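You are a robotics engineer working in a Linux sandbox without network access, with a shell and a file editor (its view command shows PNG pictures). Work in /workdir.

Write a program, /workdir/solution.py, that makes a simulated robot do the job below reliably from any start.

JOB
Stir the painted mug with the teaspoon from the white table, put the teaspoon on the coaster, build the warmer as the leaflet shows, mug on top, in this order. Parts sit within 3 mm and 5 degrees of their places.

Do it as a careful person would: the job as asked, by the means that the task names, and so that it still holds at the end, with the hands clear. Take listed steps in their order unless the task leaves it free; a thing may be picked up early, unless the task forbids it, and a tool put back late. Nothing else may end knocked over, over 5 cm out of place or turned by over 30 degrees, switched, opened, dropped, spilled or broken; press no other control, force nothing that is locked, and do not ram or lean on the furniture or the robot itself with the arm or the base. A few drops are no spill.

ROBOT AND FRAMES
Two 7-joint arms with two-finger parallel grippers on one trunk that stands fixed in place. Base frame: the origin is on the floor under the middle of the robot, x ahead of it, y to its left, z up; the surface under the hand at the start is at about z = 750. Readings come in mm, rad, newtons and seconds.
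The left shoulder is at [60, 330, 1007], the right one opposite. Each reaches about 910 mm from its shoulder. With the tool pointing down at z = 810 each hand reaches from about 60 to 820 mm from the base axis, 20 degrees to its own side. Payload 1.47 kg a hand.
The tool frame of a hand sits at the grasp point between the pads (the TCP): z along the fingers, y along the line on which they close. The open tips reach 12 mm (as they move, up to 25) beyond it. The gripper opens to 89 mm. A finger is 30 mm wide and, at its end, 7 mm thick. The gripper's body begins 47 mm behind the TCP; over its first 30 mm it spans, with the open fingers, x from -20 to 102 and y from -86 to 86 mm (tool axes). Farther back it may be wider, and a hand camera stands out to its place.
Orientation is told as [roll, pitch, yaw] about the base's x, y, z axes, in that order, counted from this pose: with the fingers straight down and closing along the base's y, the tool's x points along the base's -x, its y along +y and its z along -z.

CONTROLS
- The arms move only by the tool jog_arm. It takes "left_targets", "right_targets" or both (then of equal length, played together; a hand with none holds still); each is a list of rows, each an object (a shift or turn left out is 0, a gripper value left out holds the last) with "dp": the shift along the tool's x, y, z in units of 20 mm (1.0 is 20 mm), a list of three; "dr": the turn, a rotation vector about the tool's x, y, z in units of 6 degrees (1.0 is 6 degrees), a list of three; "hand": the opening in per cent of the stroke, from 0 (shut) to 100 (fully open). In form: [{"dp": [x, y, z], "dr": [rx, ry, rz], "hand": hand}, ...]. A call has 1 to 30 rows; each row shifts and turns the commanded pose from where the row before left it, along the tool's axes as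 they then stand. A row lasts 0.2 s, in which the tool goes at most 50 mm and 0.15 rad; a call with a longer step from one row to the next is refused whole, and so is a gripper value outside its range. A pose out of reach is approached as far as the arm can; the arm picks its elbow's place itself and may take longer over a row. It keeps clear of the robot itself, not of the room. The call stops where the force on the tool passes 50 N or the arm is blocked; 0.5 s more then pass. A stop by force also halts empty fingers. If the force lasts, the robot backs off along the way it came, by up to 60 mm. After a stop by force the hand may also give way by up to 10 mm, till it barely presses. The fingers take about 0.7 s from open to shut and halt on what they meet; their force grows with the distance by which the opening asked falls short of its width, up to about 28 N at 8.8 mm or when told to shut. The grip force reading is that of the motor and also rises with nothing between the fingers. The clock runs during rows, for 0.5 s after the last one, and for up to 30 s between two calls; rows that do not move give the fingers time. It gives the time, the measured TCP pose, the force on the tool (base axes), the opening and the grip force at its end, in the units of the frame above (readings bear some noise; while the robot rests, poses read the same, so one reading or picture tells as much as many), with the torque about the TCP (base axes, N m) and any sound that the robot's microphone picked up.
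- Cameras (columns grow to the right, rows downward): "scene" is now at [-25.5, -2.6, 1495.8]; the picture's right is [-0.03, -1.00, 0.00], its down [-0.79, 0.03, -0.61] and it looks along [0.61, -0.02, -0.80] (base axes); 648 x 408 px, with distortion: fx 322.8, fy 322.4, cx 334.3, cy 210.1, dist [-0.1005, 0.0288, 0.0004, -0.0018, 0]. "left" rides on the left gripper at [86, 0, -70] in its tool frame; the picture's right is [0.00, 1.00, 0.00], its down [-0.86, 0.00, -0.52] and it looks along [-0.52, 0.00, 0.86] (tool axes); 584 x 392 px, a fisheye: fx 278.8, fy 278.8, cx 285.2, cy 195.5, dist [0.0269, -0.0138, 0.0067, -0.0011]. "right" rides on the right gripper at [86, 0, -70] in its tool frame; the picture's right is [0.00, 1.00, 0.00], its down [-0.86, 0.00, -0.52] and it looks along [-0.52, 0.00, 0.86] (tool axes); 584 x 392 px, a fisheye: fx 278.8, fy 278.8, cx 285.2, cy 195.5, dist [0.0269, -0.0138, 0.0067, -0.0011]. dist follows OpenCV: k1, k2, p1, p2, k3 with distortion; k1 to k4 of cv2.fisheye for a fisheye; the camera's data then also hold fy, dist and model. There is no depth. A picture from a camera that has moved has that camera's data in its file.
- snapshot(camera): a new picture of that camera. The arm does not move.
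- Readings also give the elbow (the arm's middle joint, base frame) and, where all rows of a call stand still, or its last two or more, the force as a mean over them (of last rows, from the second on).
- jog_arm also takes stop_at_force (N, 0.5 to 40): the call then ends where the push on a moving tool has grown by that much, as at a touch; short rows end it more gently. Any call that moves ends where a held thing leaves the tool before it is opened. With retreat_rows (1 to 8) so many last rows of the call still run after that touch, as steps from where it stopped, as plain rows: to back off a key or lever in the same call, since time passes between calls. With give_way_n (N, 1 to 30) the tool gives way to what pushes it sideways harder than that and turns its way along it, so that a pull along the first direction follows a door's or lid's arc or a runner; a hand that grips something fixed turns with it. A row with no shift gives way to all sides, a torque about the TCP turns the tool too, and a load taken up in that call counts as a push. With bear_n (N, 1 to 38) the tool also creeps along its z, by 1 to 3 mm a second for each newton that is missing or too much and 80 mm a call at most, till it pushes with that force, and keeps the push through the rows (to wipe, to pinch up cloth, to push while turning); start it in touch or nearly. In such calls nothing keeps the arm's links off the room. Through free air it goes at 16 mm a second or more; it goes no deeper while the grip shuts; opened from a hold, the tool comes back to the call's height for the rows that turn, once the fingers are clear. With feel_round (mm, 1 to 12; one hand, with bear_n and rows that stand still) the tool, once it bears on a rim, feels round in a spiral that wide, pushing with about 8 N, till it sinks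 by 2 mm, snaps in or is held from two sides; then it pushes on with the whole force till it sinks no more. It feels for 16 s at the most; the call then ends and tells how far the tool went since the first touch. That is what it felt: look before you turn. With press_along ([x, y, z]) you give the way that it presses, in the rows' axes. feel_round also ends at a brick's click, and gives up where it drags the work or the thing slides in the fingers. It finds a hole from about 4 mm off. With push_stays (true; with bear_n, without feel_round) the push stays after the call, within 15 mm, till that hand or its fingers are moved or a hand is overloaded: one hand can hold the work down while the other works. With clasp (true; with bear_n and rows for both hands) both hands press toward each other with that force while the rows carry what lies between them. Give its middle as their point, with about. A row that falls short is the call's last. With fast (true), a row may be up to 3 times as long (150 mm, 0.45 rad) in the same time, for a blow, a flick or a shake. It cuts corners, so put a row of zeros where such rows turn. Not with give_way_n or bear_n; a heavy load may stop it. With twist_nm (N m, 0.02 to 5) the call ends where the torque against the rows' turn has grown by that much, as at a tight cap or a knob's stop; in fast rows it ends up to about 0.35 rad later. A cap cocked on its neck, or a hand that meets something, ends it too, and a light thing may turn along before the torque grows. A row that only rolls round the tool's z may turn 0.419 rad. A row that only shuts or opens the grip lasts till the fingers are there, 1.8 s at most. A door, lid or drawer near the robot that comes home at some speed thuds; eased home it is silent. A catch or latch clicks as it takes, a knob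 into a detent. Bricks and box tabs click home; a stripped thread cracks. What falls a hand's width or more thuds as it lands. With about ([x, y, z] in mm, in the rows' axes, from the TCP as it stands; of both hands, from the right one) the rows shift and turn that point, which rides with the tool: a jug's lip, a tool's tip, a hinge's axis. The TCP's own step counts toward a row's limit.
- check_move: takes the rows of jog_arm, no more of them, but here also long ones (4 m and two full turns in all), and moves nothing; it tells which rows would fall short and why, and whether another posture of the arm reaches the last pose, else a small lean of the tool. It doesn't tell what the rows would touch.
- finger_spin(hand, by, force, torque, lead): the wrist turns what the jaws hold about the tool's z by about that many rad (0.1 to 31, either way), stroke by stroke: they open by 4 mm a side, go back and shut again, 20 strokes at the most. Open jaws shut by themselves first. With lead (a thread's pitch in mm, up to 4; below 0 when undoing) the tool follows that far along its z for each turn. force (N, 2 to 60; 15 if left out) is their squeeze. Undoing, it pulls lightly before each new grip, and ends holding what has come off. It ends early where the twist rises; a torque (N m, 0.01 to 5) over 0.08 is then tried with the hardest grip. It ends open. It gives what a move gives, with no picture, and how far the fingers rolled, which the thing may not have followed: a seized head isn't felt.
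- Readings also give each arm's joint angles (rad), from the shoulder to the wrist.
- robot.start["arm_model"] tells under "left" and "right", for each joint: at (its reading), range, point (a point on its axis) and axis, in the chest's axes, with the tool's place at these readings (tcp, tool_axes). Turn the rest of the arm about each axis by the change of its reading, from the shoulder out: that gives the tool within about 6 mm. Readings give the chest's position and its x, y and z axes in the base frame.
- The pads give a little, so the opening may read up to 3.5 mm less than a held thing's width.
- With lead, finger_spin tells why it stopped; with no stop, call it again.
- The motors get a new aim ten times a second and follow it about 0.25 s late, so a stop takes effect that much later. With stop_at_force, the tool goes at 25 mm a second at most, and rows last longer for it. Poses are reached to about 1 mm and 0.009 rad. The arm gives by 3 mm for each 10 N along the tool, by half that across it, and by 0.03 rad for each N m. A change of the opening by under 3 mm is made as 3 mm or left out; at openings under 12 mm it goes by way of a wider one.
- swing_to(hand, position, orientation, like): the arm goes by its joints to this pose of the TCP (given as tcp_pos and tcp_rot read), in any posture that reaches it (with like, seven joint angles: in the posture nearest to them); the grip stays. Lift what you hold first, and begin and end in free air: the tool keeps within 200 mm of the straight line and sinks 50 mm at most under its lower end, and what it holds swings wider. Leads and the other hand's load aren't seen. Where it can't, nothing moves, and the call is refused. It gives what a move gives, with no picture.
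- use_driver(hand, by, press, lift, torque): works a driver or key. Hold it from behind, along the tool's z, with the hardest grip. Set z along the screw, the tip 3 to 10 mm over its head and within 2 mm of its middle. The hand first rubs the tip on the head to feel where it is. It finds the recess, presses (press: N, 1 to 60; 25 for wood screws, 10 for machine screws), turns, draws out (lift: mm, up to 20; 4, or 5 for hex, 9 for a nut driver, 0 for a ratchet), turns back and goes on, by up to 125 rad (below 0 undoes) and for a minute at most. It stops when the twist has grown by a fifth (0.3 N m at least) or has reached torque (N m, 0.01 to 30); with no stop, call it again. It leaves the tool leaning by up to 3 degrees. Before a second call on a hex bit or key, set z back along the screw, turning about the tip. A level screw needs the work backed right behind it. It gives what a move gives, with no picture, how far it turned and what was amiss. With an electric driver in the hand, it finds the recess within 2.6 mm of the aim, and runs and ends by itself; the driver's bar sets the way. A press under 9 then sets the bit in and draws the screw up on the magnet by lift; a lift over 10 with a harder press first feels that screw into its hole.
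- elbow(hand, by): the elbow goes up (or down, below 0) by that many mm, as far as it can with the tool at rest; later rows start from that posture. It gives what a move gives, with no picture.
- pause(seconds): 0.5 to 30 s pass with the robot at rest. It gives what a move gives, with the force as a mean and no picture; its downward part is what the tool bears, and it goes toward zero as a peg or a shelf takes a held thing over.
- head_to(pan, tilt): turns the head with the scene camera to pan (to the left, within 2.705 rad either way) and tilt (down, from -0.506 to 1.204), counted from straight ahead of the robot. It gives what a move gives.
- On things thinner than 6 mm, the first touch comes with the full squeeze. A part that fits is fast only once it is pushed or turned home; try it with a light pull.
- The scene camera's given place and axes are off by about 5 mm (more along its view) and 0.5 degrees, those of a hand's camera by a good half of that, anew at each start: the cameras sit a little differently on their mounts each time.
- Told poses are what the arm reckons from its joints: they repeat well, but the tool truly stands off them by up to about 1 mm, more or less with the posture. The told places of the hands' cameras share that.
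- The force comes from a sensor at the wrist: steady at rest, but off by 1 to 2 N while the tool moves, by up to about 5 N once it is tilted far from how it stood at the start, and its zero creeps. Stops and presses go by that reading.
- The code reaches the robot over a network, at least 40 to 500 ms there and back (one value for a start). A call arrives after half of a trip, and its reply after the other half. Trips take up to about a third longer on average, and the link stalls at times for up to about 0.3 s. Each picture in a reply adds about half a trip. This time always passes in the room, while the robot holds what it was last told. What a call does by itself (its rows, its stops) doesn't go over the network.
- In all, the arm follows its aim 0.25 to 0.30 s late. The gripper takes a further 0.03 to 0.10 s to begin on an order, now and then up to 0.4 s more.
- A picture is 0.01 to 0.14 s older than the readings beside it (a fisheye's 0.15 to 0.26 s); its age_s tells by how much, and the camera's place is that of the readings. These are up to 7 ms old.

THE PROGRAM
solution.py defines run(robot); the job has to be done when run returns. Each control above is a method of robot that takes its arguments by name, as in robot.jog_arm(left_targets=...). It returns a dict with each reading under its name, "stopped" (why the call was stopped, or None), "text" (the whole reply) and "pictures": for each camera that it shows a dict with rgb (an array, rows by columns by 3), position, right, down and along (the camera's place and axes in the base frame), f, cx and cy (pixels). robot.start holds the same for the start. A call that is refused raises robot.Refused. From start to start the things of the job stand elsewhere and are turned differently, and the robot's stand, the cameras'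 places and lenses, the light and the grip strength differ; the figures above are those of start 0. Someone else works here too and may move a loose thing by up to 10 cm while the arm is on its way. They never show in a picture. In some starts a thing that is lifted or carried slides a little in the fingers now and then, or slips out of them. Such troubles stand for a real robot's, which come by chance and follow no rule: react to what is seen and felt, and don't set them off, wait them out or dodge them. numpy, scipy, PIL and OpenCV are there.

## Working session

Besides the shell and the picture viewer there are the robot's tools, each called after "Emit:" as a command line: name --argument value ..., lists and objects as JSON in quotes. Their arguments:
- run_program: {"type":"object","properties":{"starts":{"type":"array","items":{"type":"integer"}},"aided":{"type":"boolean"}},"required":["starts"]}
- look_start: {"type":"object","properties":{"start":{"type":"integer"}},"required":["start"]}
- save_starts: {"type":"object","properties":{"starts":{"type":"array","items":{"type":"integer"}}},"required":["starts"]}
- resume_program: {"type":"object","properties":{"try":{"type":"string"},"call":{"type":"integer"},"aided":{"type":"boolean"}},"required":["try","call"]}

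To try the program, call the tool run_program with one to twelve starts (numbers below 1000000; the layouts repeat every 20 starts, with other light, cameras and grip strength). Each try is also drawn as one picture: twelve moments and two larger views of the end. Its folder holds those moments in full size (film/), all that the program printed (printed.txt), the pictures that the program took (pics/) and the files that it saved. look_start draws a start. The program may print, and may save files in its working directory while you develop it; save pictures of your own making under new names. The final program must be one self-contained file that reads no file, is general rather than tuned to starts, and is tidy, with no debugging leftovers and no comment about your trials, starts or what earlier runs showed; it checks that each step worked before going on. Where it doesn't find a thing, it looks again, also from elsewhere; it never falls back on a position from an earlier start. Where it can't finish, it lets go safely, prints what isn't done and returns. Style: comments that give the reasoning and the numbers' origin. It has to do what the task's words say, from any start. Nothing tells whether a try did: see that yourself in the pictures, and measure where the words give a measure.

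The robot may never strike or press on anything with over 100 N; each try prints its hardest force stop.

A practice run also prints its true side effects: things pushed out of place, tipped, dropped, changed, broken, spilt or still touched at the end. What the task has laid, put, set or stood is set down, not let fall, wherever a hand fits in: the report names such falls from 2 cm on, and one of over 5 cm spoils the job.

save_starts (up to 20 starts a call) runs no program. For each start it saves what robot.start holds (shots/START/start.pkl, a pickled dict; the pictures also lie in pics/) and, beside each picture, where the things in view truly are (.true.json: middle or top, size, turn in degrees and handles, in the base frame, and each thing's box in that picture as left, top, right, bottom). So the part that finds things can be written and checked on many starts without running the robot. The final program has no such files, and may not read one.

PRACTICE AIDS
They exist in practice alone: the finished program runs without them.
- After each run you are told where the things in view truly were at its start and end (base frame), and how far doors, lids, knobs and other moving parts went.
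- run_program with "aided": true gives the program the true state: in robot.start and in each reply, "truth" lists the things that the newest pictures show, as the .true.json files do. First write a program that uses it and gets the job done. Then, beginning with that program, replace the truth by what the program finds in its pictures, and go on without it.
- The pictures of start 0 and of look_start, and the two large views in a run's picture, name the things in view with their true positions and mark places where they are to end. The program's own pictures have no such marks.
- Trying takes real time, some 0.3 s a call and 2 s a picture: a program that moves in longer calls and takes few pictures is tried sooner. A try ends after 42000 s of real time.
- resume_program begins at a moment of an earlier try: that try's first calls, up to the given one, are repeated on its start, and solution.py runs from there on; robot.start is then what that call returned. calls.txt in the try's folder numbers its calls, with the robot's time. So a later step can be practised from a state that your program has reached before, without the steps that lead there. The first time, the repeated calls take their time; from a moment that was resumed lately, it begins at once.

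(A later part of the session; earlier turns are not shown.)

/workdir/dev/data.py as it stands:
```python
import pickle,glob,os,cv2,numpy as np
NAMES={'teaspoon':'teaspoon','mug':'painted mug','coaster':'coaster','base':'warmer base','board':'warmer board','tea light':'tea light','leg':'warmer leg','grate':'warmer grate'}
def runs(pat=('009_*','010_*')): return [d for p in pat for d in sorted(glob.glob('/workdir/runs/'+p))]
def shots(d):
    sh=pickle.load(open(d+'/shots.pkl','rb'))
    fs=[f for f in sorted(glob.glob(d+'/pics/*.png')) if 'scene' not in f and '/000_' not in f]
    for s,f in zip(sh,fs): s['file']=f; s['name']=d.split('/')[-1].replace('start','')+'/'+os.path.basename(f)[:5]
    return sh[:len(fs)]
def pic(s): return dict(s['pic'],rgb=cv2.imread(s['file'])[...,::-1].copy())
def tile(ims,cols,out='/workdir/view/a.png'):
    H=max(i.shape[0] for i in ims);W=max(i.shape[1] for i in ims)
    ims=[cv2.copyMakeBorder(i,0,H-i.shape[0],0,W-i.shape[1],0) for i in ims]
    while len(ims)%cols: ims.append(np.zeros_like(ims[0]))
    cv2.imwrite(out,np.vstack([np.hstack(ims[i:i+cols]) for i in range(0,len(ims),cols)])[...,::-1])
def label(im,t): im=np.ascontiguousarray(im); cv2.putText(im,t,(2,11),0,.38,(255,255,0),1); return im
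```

```bash
cd /workdir && cat src/4_arm.py src/5_plan.py
```

```text
# ---------------------------------------------------------------------- arms

FINGERS_DOWN = np.diag([-1.0, 1.0, -1.0])   # the tool's axes at roll = pitch = yaw = 0
WRIST = 247.0                               # behind the TCP
PROHIBITIVE = 100.0

# How a kind of thing is handled: the opening to come with and the one to ask for;
# the range in which the opening reads while it is held; how deep it goes into its
# seat; how far above the seat it may be let go; and the push that seats it.
Handling = collections.namedtuple('Handling', 'wide shut least most depth loose push')
HANDLING = {
    'teaspoon': Handling(28, 0, 1.0, 13, 0, 14, 1.5),
    'tea light': Handling(52, 31, 34, 41, 14, 11.5, 4),     # half the full squeeze, for its thin cup
    'leg': Handling(25, 0, 9, 15, 14, 6, 8),
    'grate': Handling(18, 0, 1.2, 6, 8, 4, 4),
    'mug': Handling(STROKE, 0, 72, 85, 0, 12, 4),
}


def over(value, easy, limit):
    """A cost that is 0 up to `easy`, 1 at `limit`, and prohibitive past it."""
    part = np.maximum((value - easy) / (limit - easy), 0)
    return part ** 2 + PROHIBITIVE * (part > 1) * part


class Arm:
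    """One arm. Rows count from the commanded pose, so that is kept here."""

    def __init__(self, robot, side):
        self.robot, self.side, self.reply = robot, side, robot.start
        self.command = self.pose
        self.load = None
        self.balked = []        # poses that it failed to reach
        self.lens = robot.start['pictures'][side]
        self.camera, self.mount_error = inv(self.pose) @ camera_pose(self.lens), np.eye(4)
        self.out = 1 if side == 'left' else -1
        self.shoulder = np.array([60.0, 330.0 * self.out, 1007.0])
        # Far enough to the side for the other arm to have the whole table.
        self.rest = shift(330, 640 * self.out, 1080) @ aim(20 * self.out, 0)

    def call(self, control, **arguments):
        try:
            return getattr(self.robot, control)(**arguments)
        except self.robot.Refused as refusal:
            raise Trouble(f'{control} was refused: {refusal}') from refusal

    def read(self, name):
        return np.array(self.reply[f'{self.side}_{name}'], float)

    @property
    def pose(self):
        return frame(self.read('tcp_pos'), Rotation.from_euler('xyz', self.read('tcp_rot')).as_matrix() @ FINGERS_DOWN)

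    @property
    def width(self):
        return float(self.read('width'))

    @property
    def holds_drink(self):
        return self.load is not None and self.load.kind == 'mug'

    @property
    def bulk(self):
        """Points on the hand and its load, in the tool's frame."""
        load = [] if self.load is None else [carry(self.load.local, self.load.skin)]
        return np.vstack([finger_points(round(self.width)), body_points(round(self.width))] + load)

    def posture(self, poses):
        """The wrist's place and a cost for each pose, with the elbow up.

        From arm_model: upper arm 297.7, forearm 351.2 with its axis 12.7 deg
        below that line; the wrist lies 76 off the tool's axis.
        Costly are a stretched or folded arm, the last joint's stop (175
        deg), a wrist near the trunk, and a straight wrist, near which joints
        5 and 7 wind up."""
        along = poses[:, :3, 2]
        flange = poses[:, :3, 3] - WRIST * along - self.shoulder
        forearm = unit(flange * (1, 1, 0))
        for _ in range(6):
            outward = unit(forearm - dot(forearm, along)[:, None] * along)
            wrist = flange - 76 * outward
            span = norm(wrist, axis=1)
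            level = unit(wrist * (1, 1, 0))
            bend = np.arccos(np.clip((span ** 2 + 351.2 ** 2 - 297.7 ** 2) / (2 * 351.2 * span), -1, 1))
            slope = (np.arcsin(wrist[:, 2] / span) - bend - np.radians(12.7))[:, None]
            forearm = np.cos(slope) * level + np.sin(slope) * Z
        joint5 = angle(np.cross(forearm, along), np.cross(Z, level))
        joint6 = angle(forearm, along)
        joint7 = angle(outward, poses[:, :3, 0])
        cost = over(joint6, 135, 160) + 3 * (over(span, 570, 640) + over(-span, -330, -240) + over(joint5, 70, 125)
                                             + over(-joint6, -35, -15) + over(joint7, 135, 167)
                                             + over(-wrist[:, 0], -200, -110))
        for pose in self.balked:
            cost += 30 * np.exp(-(unlikeness(poses, pose) / 100) ** 2)
        return wrist + self.shoulder, cost

    def rows(self, poses, **more):
        steps = [inv(before) @ after for before, after in zip([self.command] + poses, poses)]
        return {f'{self.side}_targets': [
            {'dp': (step[:3, 3] / 20).tolist(),
             'dr': (Rotation.from_matrix(step[:3, :3]).as_rotvec(degrees=True) / 6).tolist(), **more} for step in steps]}

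    def can_follow(self, poses):
        every = max(3, len(poses) // 25 + 1)
        with contextlib.suppress(Trouble):
            return 'fall short' not in self.call('check_move', **self.rows(poses[::-every][::-1]))['text']
        return False

    def is_at(self, pose):
        distance, turned = gap(pose, self.pose)     # the arm gives by 0.3 mm for each newton
        return distance < 2.5 + 0.4 * norm(self.read('contact_force')) and turned < 2

    def jog(self, poses, touch=None, **more):
        """One call of jog_arm. Tells whether it ended at a touch."""
        start, options = self.command, {} if touch is None else {'stop_at_force': touch}
        self.reply = self.call('jog_arm', **self.rows(poses, **more), **options)
        self.command, stopped = poses[-1], self.reply['stopped']
        if stopped:
            # The command now lies on the way, as far along as the tool got.
            way = np.array([pose for a, b in zip([start] + poses, poses) for pose in [a] + line(a, b, 0.2, 0.2)])
            nearest = way[unlikeness(way, self.pose).argmin()]
            self.command = nearest if self.is_at(nearest) else self.pose
        self.check_load()
        if stopped and touch is None:
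            raise Trouble(f'the {self.side} arm was stopped: {stopped}')
        return bool(stopped)

    def follow(self, poses, touch=None, again=True):
        """Go through the poses; with `touch`, only until the force has grown by
        that much. Tells whether it ended at such a touch."""
        for first in range(0, len(poses), 30):
            part = poses[first:first + 30]
            if self.jog(part, touch):
                return True
            if not self.is_at(part[-1]):
                self.jog(part[-1:] * 4)     # it may merely lag
            if not self.is_at(part[-1]):
                self.command = self.pose    # as the robot does when it falls short
                if not again:
                    self.balked.append(poses[-1])
                    raise Trouble(f'the {self.side} arm fell short')
                # An elbow that has drifted aside runs joints into their stops.
                self.reply = self.call('elbow', hand=self.side, by=300)
                rest = poses[first + unlikeness(np.array(part), self.command).argmin():]
                return self.follow(line(self.command, rest[0], 10, 4) + rest, touch, False)
        return False

    def move(self, pose, step=10.0, touch=None, wait=0):
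        return self.follow(line(self.command, pose, step) + [pose] * wait, touch)

    def rise(self, height, **how):
        return self.move(raised(self.command, height), **how)

    def set_opening(self, opening):
        self.jog([self.command], hand=100 * min(opening, STROKE) / STROKE)

    def swing(self, pose):
        """Go by the joints; if it can, into the posture that `posture` reckons with."""
        target = {'hand': self.side, 'position': pose[:3, 3].tolist(),
                  'orientation': Rotation.from_matrix(pose[:3, :3] @ FINGERS_DOWN).as_euler('xyz').tolist()}
        towards = -self.out * np.radians(bearing(pose[:3, 3] - self.shoulder))
        try:
            self.reply = self.call('swing_to', like=[towards, 0, 0, 1.9, 0, 1.2, 0], **target)
        except Trouble:
            self.reply = self.call('swing_to', **target)
        self.command = pose if self.is_at(pose) else self.pose
        self.check_load()

    def check_load(self):
        """Shut jaws that have closed further have lost what they held."""
        if self.load is not None and self.width < HANDLING[self.load.kind].least:
            thing, self.load = self.load, None
            thing.ride_on(None)
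            raise Trouble(f'the {thing.kind} slipped out of the fingers')

    def let_go(self, support=None):
        if self.load is not None:
            self.load.ride_on(support)
        self.load = None
        self.set_opening(self.width + 14)

    def look(self):
        return View(self, self.call('snapshot', camera=self.side)['pictures'][self.side])

    def calibrate(self, views):
        """Find how the camera sits on its mount, from where it sees the open fingers."""
        hand = Thing('hand', np.eye(4), solids=fingers(STROKE))
        hand.edges = [(finger_edges(self.width), DARK)]
        views = [copy.copy(view) for view in views]
        for view in views:      # as if the tool stood at the origin
            view.told, view.screens = self.camera, []
        fit(hand, views, [], (2, 2, 4, 0, 0, 0.2), self.camera)
        self.mount_error = inv(self.camera) @ inv(hand.pose) @ views[0].pose


# ------------------------------------------------------------------ planning

HEADINGS = range(0, 360, 15)


def pinch(x, y, floor, heading, tilt, width):
    """A grip on something low: the tips' lowest corner stays at `floor`, and the
    part of the pads that reaches deepest comes over (x, y)."""
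    tip = tip_reach(width)
    tool = aim(heading, tilt)
    pad = carry(tool, (-np.clip(tilt / 2.5, -11, 11), 0, tip - 3))
    lowest = carry(tool, [(-15, 0, tip), (15, 0, tip)])[:, 2].min()
    return shift(x - pad[0], y - pad[1], floor - lowest) @ tool


def grips_for(thing):
    """Ways to hold a thing: (the tool's pose in the thing's frame, a cost).
    Leaning the hand adds up to 150 mm of reach, but upright is preferred."""
    leans = [(tilt, (tilt / 40) ** 2) for tilt in (0, 12, 24, 36, 48)]
    if thing.kind == 'teaspoon':
        # By the handle's edges. Its end lies too flat for the pads, which stop short
        # of the tips; from 38 mm behind the middle on it is 4 to 9 mm off the table.
        return [(pinch(-23 - min(tilt, 24) / 4, 0, 0.5, heading, tilt * way, 8), cost)
                for heading, way in ((0, 1), (180, -1)) for tilt, cost in leans]
    if thing.kind == 'tea light':
        # By its upper part, which stands out of the pocket when it is let go.
        return [(pinch(0, 0, 7, heading, tilt, 38), cost) for heading in HEADINGS for tilt, cost in leans]
    if thing.kind == 'grate':
        return [(pinch(0, y, PLATE + 1.5, heading, tilt, 3), cost)
                for y in (53.5, -53.5) for heading in (0, 180) for tilt, cost in leans]
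    if thing.kind == 'mug':
        # Across the body, above the drink's weight, and clear of the handle.
        return [(shift(z=MUG_RIM - 22) @ aim(heading, tilt), cost + abs(wrap(heading)) / 180)
                for heading in HEADINGS if abs(abs(wrap(heading)) - 90) >= 45 for tilt, cost in leans[:4]]
    return [(shift(z=47) @ aim(heading, tilt) @ shift(z=-8), cost) for heading in HEADINGS for tilt, cost in leans]


def headroom(poses, points):
    return carry(poses, points)[..., 2].min(-1) - TABLE


class Goal:
    """Where a thing may be brought: poses in the frame of a support. The hand
    and its load are meant to come near the things named for them."""

    def __init__(self, support, seats, near_hand=(), near_load=()):
        self.support, self.seats = support, np.array(seats)
        self.near_hand, self.near_load = list(near_hand), list(near_hand) + list(near_load) + [support]


class Room:
    """What the hands have to keep clear of, and the poses and moves that do so."""

    def __init__(self, things, arms):
        self.things, self.arms = things, arms
        self.area = ConvexHull([(x, y) for x in (-100, 300) for y in (-780, 780)])

    def claim(self, thing):
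        """Widen the work area, which spans from the robot to the job's things."""
        self.area = ConvexHull(np.vstack([self.area.points[self.area.vertices], carry(thing.pose, thing.skin)[:, :2]]))

    def surroundings(self, poses, points):
        """Clearance from what stands round the work area. The jars and the leaflet
        (265 high, leaning back) are taken as one steep bank all round it."""
        spots, fence = carry(poses, points), self.area.equations
        outside, height = (spots[..., :2] @ fence[:, :2].T + fence[:, 2]).max(-1), spots[..., 2] - TABLE
        return np.maximum(12 + height / 4 - outside, height - 275).min(-1)

    def clearance(self, poses, points, skip=()):
        spots = carry(poses, points)
        return np.min([thing.distance(spots).min(-1) for thing in self.things
                       if thing not in skip and not isinstance(thing.parent, Arm)], axis=0)

    def cost(self, arm, poses, opening, skip):
        """How awkward it is to come down to each pose from above."""
        wrists, cost = arm.posture(poses)
        cost = np.maximum(cost, arm.posture(raised(poses, 90))[1])
        able = cost < PROHIBITIVE
        if able.any():
            poses, body = poses[able], body_points(opening)
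            joints = np.array([frame(wrist) for wrist in wrists[able]])
            room = np.minimum.reduce([self.clearance(poses, body, skip), self.surroundings(poses, body),
                                      self.clearance(joints, [(0, 0, 0)]) - 60,
                                      headroom(poses, body)])
            cost[able] += 6 * over(-room, -28, -3)
            cost[able] += 6 * over(-self.clearance(poses, finger_points(opening), skip), -10, -0.5)
        return cost

    def goal_costs(self, arm, thing, grips, goal):
        """The cost of each grip (rows) with each of the goal's seats (columns)."""
        poses = goal.support.pose @ goal.seats
        tools = (poses[None] @ grips[:, None]).reshape(-1, 4, 4)
        _, first, same = np.unique(tools.reshape(-1, 16).round(2) + 0.0, axis=0, return_index=True, return_inverse=True)
        cost = self.cost(arm, tools[first], HANDLING[thing.kind].wide, [thing] + goal.near_hand)[same.ravel()]
        room = self.clearance(poses, thing.skin, [thing] + goal.near_load)
        return cost.reshape(len(grips), -1) + np.clip(1 - room / 25, 0, 2) ** 2

    def plan(self, thing, goals):
        """The best arm and grip to take a thing and bring it to all goals."""
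        grips, liking = map(np.array, zip(*grips_for(thing)))
        costs = np.array([liking + self.cost(arm, thing.pose @ grips, HANDLING[thing.kind].wide, [thing])
                          + sum(self.goal_costs(arm, thing, grips, goal).min(1) for goal in goals) for arm in self.arms])
        if costs.min() > PROHIBITIVE:
            raise Trouble(f'no hand has the reach and the room for the {thing.kind}')
        arm, grip = np.unravel_index(costs.argmin(), costs.shape)
        return self.arms[arm], grips[grip]

    def best_seat(self, arm, goal):
        return goal.seats[self.goal_costs(arm, arm.load, inv(arm.load.local)[None], goal).argmin()]

    def vantage(self, arm, thing, near, views):
        """A pose with a free, close view of a thing: in easy reach, little out of
        the way to the pose `near`, and away from where `views` were taken."""
        if arm.holds_drink:
            axes = [turn(Z, heading) @ frame(axes=near[:3, :3]) for heading in HEADINGS]
        else:
            axes = [aim(heading_of(near) + heading, tilt) for heading in HEADINGS for tilt in (0, 12, 24, 36, 48)]
        # Just over the fingers' tips, the camera looks along (-0.28, 0, 0.96) of the tool.
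        aims = [arm.camera[:3, 3] + distance * np.array(ray) for distance in (190, 240, 300)
                for ray in ((-0.28, 0, 0.96), (0, 0, 1))]
        spot = carry(thing.pose, LOOKS[thing.kind].height * Z)
        poses = np.array([frame(spot) @ tool @ frame(-point) for tool in axes for point in aims])
        cost = arm.posture(poses)[1] + unlikeness(poses, near) / 60
        for view in views:
            cost += 10 * np.exp(-(unlikeness(poses @ arm.camera, view.pose) / 150) ** 2)
        cost += 3 * over(-self.clearance(poses, arm.bulk), -45, -20) + over(-self.surroundings(poses, arm.bulk), -20, 0)
        cost += over(-headroom(poses, arm.bulk), -45, -25)
        return poses[min(cost.argsort()[:30], key=lambda i: cost[i] - 8 * Sight(arm, poses[i]).share(thing, self.things))]

    def routes(self, arm, end):
        """Ways to `end` that rise just as far as needed, cross over and come down: directly
        or by an easy pose in front of the shoulder; with the TCP or, which stretches the
        arm less, with the wrist going straight; and turning either way round."""
        start, bulk = arm.command, arm.bulk
        step, spin = (12, 4) if arm.holds_drink else (30, 7.5) if arm.load is None else (25, 7)
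        outward = unit((start[:3, 3] + end[:3, 3] - 2 * arm.shoulder) * (1, 1, 0))
        easy = aim(bearing(outward), 90 - angle(start[:3, 0], Z) if arm.holds_drink else 0)
        easy[:3, 3] = (arm.shoulder + 490 * outward + WRIST * easy[:3, 2]) * (1, 1, 0) + Z * max(start[2, 3], end[2, 3])
        for stops, (back, pace) in itertools.product(([start, end], [start, easy, end]), ((0, 1), (WRIST, 0.6))):
            for long_ways in itertools.product([False, True], repeat=len(stops) - 1):
                for height in np.arange(TABLE + 25, TABLE + 300, 15):
                    high = [at_least(stop, bulk, height) @ shift(z=-back) for stop in stops]
                    across = np.array(high[:1] + [pose for a, b, long_way in zip(high, high[1:], long_ways) for pose
                                                  in line(a, b, pace * step, pace * spin, long_way)]) @ shift(z=back)
                    if (self.surroundings(across, bulk).min() > 0 and self.clearance(across, bulk).min() > 20
                            and headroom(across, bulk).min() > 20):
                        yield line(start, across[0], step) + list(across[1:]) + line(across[-1], end, step / 2)
                        break

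    def travel(self, arm, end):
        """Go to a pose in free air, with the other arm out of the way."""
        if end is not arm.rest:
            for other in self.arms:
                if other is not arm:
                    self.travel(other, other.rest)
        if arm.is_at(end):
            return
        awkward = []
        for way in self.routes(arm, end):
            cost = arm.posture(np.array(way))[1].max() + len(way) / 30
            if cost > 5:
                awkward.append((cost, way))
            elif arm.can_follow(way):
                arm.follow(way + [end])
                return
        for _, way in sorted(awkward, key=lambda route: route[0]):
            if arm.can_follow(way):
                arm.follow(way + [end])
                return
        arm.balked.append(end)
        if arm.holds_drink:
            raise Trouble('there is no level way for the mug')
        # swing_to may sink by 50 mm and swings wide, so it is done high up.
        arm.move(at_least(arm.command, arm.bulk, TABLE + 260), 25)
        arm.swing(at_least(end, arm.bulk, TABLE + 260))
        arm.move(end, 20, wait=1)

    def withdraw(self, arm):
        """Raise an empty hand until it has the room to open fully, and open it."""
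        poses, wide = np.array([raised(arm.command, up) for up in range(20, 200, 10)]), finger_points(STROKE)
        arm.move(poses[np.argmax(self.clearance(poses, np.vstack([arm.bulk, wide, body_points(STROKE)])) > 15)])
        arm.set_opening(STROKE)
```

```bash
cd /workdir && cat src/6_job.py && cat dev/vt.py && ls runs
```

```text
# ----------------------------------------------------------------------- job

# Places, headings and tilts from which the left hand's camera sees the table, for a
# first and a second round; the right hand's are their mirror images.
SURVEYS = [[(450, 330, 1080, -25, 40), (450, 0, 1080, -20, 40), (600, 150, 1020, -80, 25)],
           [(450, 480, 1060, 10, 30), (330, 150, 1060, -40, 10), (560, 60, 1060, -10, 35)]]
WHOLE_TABLE = np.array([220, -700]), np.array([900, 600])

# The bowl, 28 mm wide, then keeps 5 mm from the mug's wall. The powder's lumps are
# gone after about 30 turns and the colour is even after 50.
STIR_RADIUS, STIR_TURNS = 18.0, 55

# A leg finds its socket from 1 mm off, which is about how well the hand can aim.
# Shifts for one try after another; the aim is least sure along the camera's view.
PECKS = [(0, 0), (0, 0), (-1.2, 0), (1.2, 0), (0, 1.2), (0, -1.2), (-1.5, 1.2), (1.5, -1.2), (-1.5, -1.2), (1.5, 1.2),
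         (-2.6, 0), (2.6, 0)]


def has_moved(thing, was):
    distance, turned = gap(was, thing.pose)
    return distance > 6 or turned > 8


class Job:
    def __init__(self, robot):
        self.arms = [Arm(robot, 'left'), Arm(robot, 'right')]
        self.on_table = [Thing(kind) for kind in ('mug', 'base', 'coaster', 'board', 'tea light', 'teaspoon')]
        self.mug, self.base, self.coaster, self.board, self.light, self.spoon = self.on_table
        self.legs = [Thing('leg', shift(x, y, BOARD_TOP), self.board) for x, y in RACK_HOLES]
        self.grate = Thing('grate', shift(45, 0, RAIL_TOP), self.board)
        self.things = self.on_table + self.legs + [self.grate]
        self.room = Room(self.things, self.arms)
        # The spoon stirs with its bowl just under the surface and the fingers over the rim.
        self.dip = Goal(self.mug, [shift(z=MUG_FLOOR + 50) @ turn(Z, heading) @ turn(Y, 90 - lean) @ frame(-BOWL)
                                   for heading in HEADINGS for lean in (0, 10)])
        # It is longer than the coaster is wide: 6 mm back, its bowl rests well inside the edge.
        self.lay = Goal(self.coaster, [turn(Z, heading) @ shift(-6, 0, COASTER_TOP) for heading in HEADINGS],
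                        [self.coaster])
        self.turns = 0
        self.taken_at = None

    # -- finding

    def find(self, thing, views, corners=None):
        """Update a thing's pose from the views. A part is looked for at its seat, a loose
        thing also between two corners, or as far round as someone may have moved it."""
        guesses = [(1.0, thing.pose)]
        if thing.parent is None:
            corners = corners or (thing.place[:2] - 220, thing.place[:2] + 220)
            for lying in LYING.get(thing.kind, [np.eye(4)]):
                guesses += likely_poses(thing, views, self.things, turn(Z, bearing(thing.pose[:3, 0])) @ lying, *corners)
        else:
            self.find(thing.parent, views)
        found = locate(thing, views, self.things, guesses)
        if found:
            self.room.claim(thing)
        return found

    def survey(self, missing, views=()):
        """Look over the whole table with both hands."""
        views = list(views)
        for stations in SURVEYS:
            for arm in self.arms:
                for x, y, z, heading, tilt in stations:
                    self.room.travel(arm, shift(x, y * arm.out, z) @ aim(heading * arm.out, tilt))
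                    views.append(arm.look())
                arm.calibrate(views[-len(stations):])
            missing = [thing for thing in missing if not self.find(thing, views, WHOLE_TABLE)]
            if not missing:
                return
        raise Trouble(f'the {missing[0].kind} is nowhere to be seen')

    def inspect(self, arm, thing, near):
        """Measure a thing from close by; if it isn't seen, look from elsewhere."""
        views = []
        for _ in range(3):
            self.room.travel(arm, self.room.vantage(arm, thing, near, views))
            views.append(arm.look())
            check_grip(views[-1])
            if self.find(thing, views):
                return views
        if arm.load is not None:
            raise Trouble(f'the {thing.kind} is not where it was')
        thing.ride_on(None)
        if not self.find(thing, views):
            self.survey([thing], views)
        return views

    def last_look(self, arm, thing, views):
        """Just before the hand goes down: the thing must still be there."""
        view, was = arm.look(), thing.pose
        check_grip(view)
        if view.share(thing, self.things) > 0.3:
            if not locate(thing, [view], self.things, [(1.0, was)]) or has_moved(thing, was):
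                raise Trouble(f'the {thing.kind} has been moved')
            measure(thing, views + [view], self.things)

    # -- handling

    def take(self, thing, goals):
        """Pick a thing up so that it can go to all goals. Returns the arm that holds it."""
        if isinstance(thing.parent, Arm):
            return thing.parent
        how = HANDLING[thing.kind]
        for _ in range(3):
            (arm, grip), was = self.room.plan(thing, goals), thing.pose
            views = self.inspect(arm, thing, was @ grip)
            if not has_moved(thing, was):
                break
        arm.set_opening(how.wide)
        top = carry(thing.pose, thing.skin)[:, 2].max()
        self.room.travel(arm, at_least(thing.pose @ grip, finger_points(how.wide), top + 8))
        self.last_look(arm, thing, views)
        tool = thing.pose @ grip
        arm.move(at_least(tool, finger_points(how.wide), top + 4))
        if thing.kind == 'teaspoon':
            # The handle is too low to be aimed at; the tips feel for the table beside it.
            if not arm.move(raised(tool, 4), 4, touch=3):
                arm.move(raised(tool, -5), 1, touch=3)
            arm.rise(0.3)
        else:
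            arm.move(tool, 5, touch=4, wait=1)
        if gap(arm.pose, tool)[0] > 6:
            raise Trouble(f'the fingers met something on their way to the {thing.kind}')
        held = inv(arm.pose) @ thing.pose @ grip
        arm.set_opening(how.shut)
        if not how.least < arm.width < how.most:
            raise Trouble(f'the fingers missed the {thing.kind}')
        # The pads centre and align it; only its offset along them remains.
        arm.load, thing.parent, thing.local = thing, arm, frame(held[:3, 3] * (1, 0, 1)) @ inv(grip)
        self.taken_at = arm.command
        arm.rise(22, step=5)
        return arm

    def bring(self, arm, goal, height):
        """Carry the load to that height over the best of a goal's seats, which is returned."""
        def tool():
            return goal.support.pose @ self.room.best_seat(arm, goal) @ inv(arm.load.local)

        views = self.inspect(arm, goal.support, tool())
        self.room.travel(arm, raised(tool(), height))
        return self.room.best_seat(arm, goal), views

    def put(self, arm, goal):
        """Lower the load into a seat, and let go only once it has gone down."""
        thing, how = arm.load, HANDLING[arm.load.kind]
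        seat, views = self.bring(arm, goal, how.depth + 25)
        for peck in PECKS:
            self.last_look(arm, goal.support, views)
            views = []      # a try may nudge the support
            tool = goal.support.pose @ seat @ inv(thing.local)
            tool = frame(carry(turn(Z, heading_of(tool)), (*peck, 0))) @ tool
            end = raised(tool, -3)
            if thing.kind == 'tea light':   # the fingers can't follow it into the pocket
                end = at_least(end, finger_points(arm.width), goal.support.place[2] + BASE_TOP + 1.5)
            if not arm.move(raised(tool, how.depth + 4), 5, touch=how.push, wait=1):
                arm.move(end, 1.5, touch=how.push)
            if arm.pose[2, 3] - tool[2, 3] < how.loose:
                arm.let_go(goal.support)
                thing.local = seat
                self.room.withdraw(arm)
                return seat
            arm.rise(max(6, tool[2, 3] + how.depth + 6 - arm.pose[2, 3]), step=4, wait=1)
        raise Trouble(f'the {thing.kind} does not go down into its place')

    def place(self, thing, goal, leeway):
        """Put a thing in its place, and see that it sits there within `leeway` (mm, degrees)."""
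        arm = self.take(thing, [goal])
        seat = self.put(arm, goal)
        self.inspect(arm, thing, arm.command)
        if np.greater(gap(goal.support.pose @ seat, thing.pose), leeway).any():
            raise Trouble(f'the {thing.kind} does not sit right')

    # -- the steps

    def stir(self):
        arm = self.take(self.spoon, [self.dip, self.lay])
        seat, views = self.bring(arm, self.dip, 95)     # the spoon's tip is then 25 mm over the rim
        self.last_look(arm, self.mug, views)
        tool = self.mug.pose @ seat @ inv(self.spoon.local)
        arm.move(raised(tool, 90))
        if arm.move(tool, 5, touch=4):
            raise Trouble('the teaspoon met something on its way into the mug')
        circle = [frame(STIR_RADIUS * spoke) @ tool for spoke in spokes(6)]
        for _ in range(max(STIR_TURNS - self.turns, 15) // 5):
            arm.jog(circle * 5)
            self.turns += 5
        arm.move(tool, wait=2)
        arm.rise(50, wait=10)       # out of the drink but still in the mug, to drip off
        if not is_even(self.inspect(arm, self.mug, arm.command)[-1], self.mug):
            raise Trouble('the drink is not mixed yet')

    def steps(self):
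        def any_turn(x, y):
            return [shift(x, y, BASE_FLOOR) @ turn(Z, heading) for heading in HEADINGS]

        yield lambda: self.survey(self.on_table)
        yield self.stir
        yield lambda: self.place(self.spoon, self.lay, (12, 180))
        yield lambda: self.place(self.light, Goal(self.base, any_turn(0, 0), [self.base]), (5, 12))
        # Near legs go to far sockets first, so that the others are not in the hand's way.
        arm, _ = self.room.plan(self.legs[0], [Goal(self.base, any_turn(0, 0), [self.light])])
        legs = sorted(self.legs, key=lambda leg: norm(leg.place - arm.shoulder))
        sockets = sorted(SOCKETS, key=lambda socket: -norm(carry(self.base.pose, (*socket, 0)) - arm.shoulder))
        for leg, socket in zip(legs, sockets):
            yield functools.partial(self.place, leg, Goal(self.base, any_turn(*socket)), (4, 6))
        on_pins = [shift(z=BASE_FLOOR + LEG_SHOULDER) @ turn(Z, heading) for heading in (0, 90, 180, 270)]
        yield lambda: self.place(self.grate, Goal(self.base, on_pins, [], self.legs), (3.5, 4))
        on_grate = [shift(z=PLATE) @ turn(Z, heading) for heading in (0, 180)]
        yield lambda: self.place(self.mug, Goal(self.grate, on_grate, [], self.legs), (2.5, 4))

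    def persist(self, step):
        """Do a step; after a trouble, draw back and go at it again."""
        for tries_left in reversed(range(5)):
            try:
                return step()
            except Trouble as trouble:
                if not tries_left:
                    raise
                print(f'{trouble}; trying again')
            for arm in self.arms:
                if arm.load is None and arm.width < STROKE - 3:
                    arm.let_go()
                    self.room.withdraw(arm)

    def clear_hands(self):
        """Set down what is still held, if possible where it came from, and draw back."""
        for arm in self.arms:
            if arm.load is not None:
                with contextlib.suppress(Trouble):
                    self.room.travel(arm, raised(self.taken_at, 30))
                with contextlib.suppress(Trouble):
                    arm.rise(-headroom(arm.command, arm.bulk) - 3, step=3, touch=4)
            with contextlib.suppress(Trouble):
                if arm.width < STROKE - 3:
                    arm.let_go()
                    self.room.withdraw(arm)
                self.room.travel(arm, arm.rest)


def run(robot):
    job = Job(robot)
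    to_do = ['finding the things', 'stirring', 'the teaspoon on the coaster', 'the tea light',
             'leg 1', 'leg 2', 'leg 3', 'leg 4', 'the grate', 'the mug on top']
    try:
        for step in job.steps():
            job.persist(step)
            del to_do[0]
    except Trouble as trouble:
        print(f'Stopped: {trouble}. Not done: {", ".join(to_do)}.')
    finally:
        job.clear_hands()
# offline vision test helpers (exec it)
import sys,time,glob; sys.path.insert(0,'/workdir/dev')
from data import *
for _f in sorted(glob.glob('/workdir/src/*.py')): exec(compile(open(_f).read(),_f,'exec'))
np.set_printoptions(precision=2,suppress=True,linewidth=200)
MID={'teaspoon':(0,0,7),'mug':(18.5,0,51.5),'coaster':(0,0,3),'base':(0,0,9),'board':(0,0,12),'tea light':(0,0,11),'leg':(0,0,35),'grate':(0,0,9)}
class FakeArm:
    def __init__(s): s.mount_error=np.eye(4); s.load=None
    calibrate=Arm.calibrate
    def view(s,sh,load='auto'):
        if isinstance(load,str): load=sh['load'] and Thing(sh['load'][0],sh['load'][1].copy(),Thing('hand',sh['tool'],solids=[0]))
        p=pic(sh); s.lens=p; s.pose=sh['tool']; s.width=sh['width']; s.camera=inv(s.pose)@camera_pose(p); s.load=load
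        v=View(s,p); v.raw=p['rgb']; v.name=sh['name']; return v
def true_pose(kind,t):
    c=np.array(t['centre']);yaw=t['yaw']+(90 if kind in('grate','board') else 0)
    return frame(c)@turn(Z,yaw)@frame(-np.array(MID[kind]))
def true_things(sh):
    out=[]
    for k,n in NAMES.items():
        for t in sh['truth']:
            if t['name']==n: th=Thing(k,true_pose(k,t)); th.tilt=t['tilt']; th.centre=np.array(t['centre']); out.append(th)
    return out
def truth_of(sh,th):
    c=[t for t in true_things(sh) if t.kind==th.kind]
    return min(c,key=lambda t:norm(t.centre-carry(th.pose,MID[th.kind]))) if c else None
def believed(sh):
    """(things except the load, the thing looked at)"""
    T=[Thing(k,p.copy()) for k,p,_ in sh['things']]; i=[t for t in sh['tag'] if isinstance(t,int)]
    return [t for t,x in zip(T,sh['things']) if not x[2]],T[i[0]] if i else None
def draw(v,things,others=(),size=360,zoom=None,text='',dot=10):
    U=[v.project(v.edges(t,others)[0]) for t in things]; u=np.vstack(U)
    b=np.vstack([u]+([] if len(u)>20 else [v.project(carry(t.pose,t.skin)) for t in things]))
    c=(b.min(0)+b.max(0))/2; z=zoom or size/(np.ptp(b,axis=0).max()*1.15+16)
    M=np.array([[z,0,size/2-z*c[0]],[0,z,size/2-z*c[1]]]); im=cv2.warpAffine(np.clip(v.rgb**.8*200,0,255).astype(np.uint8),M,(size,size),flags=cv2.INTER_CUBIC)
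    for p in u@M[:,:2].T+M[:,2]: cv2.circle(im,tuple(np.rint(p*16).astype(int)),dot,(0,255,0),-1,cv2.LINE_AA,4)
    im=label(im,v.name); cv2.putText(im,text,(2,24),0,.38,(255,0,0),1); return im
def vec(P): return np.r_[P[:3,3],Rotation.from_matrix(P[:3,:3]).as_rotvec(degrees=True)]
def load_run(d):
    sh=shots(d); arms={}
    for side in('left','right'):
        a=arms[side]=FakeArm(); a.calibrate([a.view(s) for s in sh if s['side']==side and s['tag']=='survey'][:3])
    return sh,arms
002_start0
003_start0
004_start0
005_start0
006_start0
007_start0
008_start0
009_start1
009_start2
009_start3
009_start4
009_start5
009_start6
010_start10
010_start11
010_start12
010_start13
010_start14
010_start17
010_start19
010_start21
010_start25
010_start7
010_start8
010_start9
011_start11
012_start0
013_start100
013_start101
013_start103
013_start105
013_start109
013_start111
013_start112
013_start114
014_start109
015_start109
```

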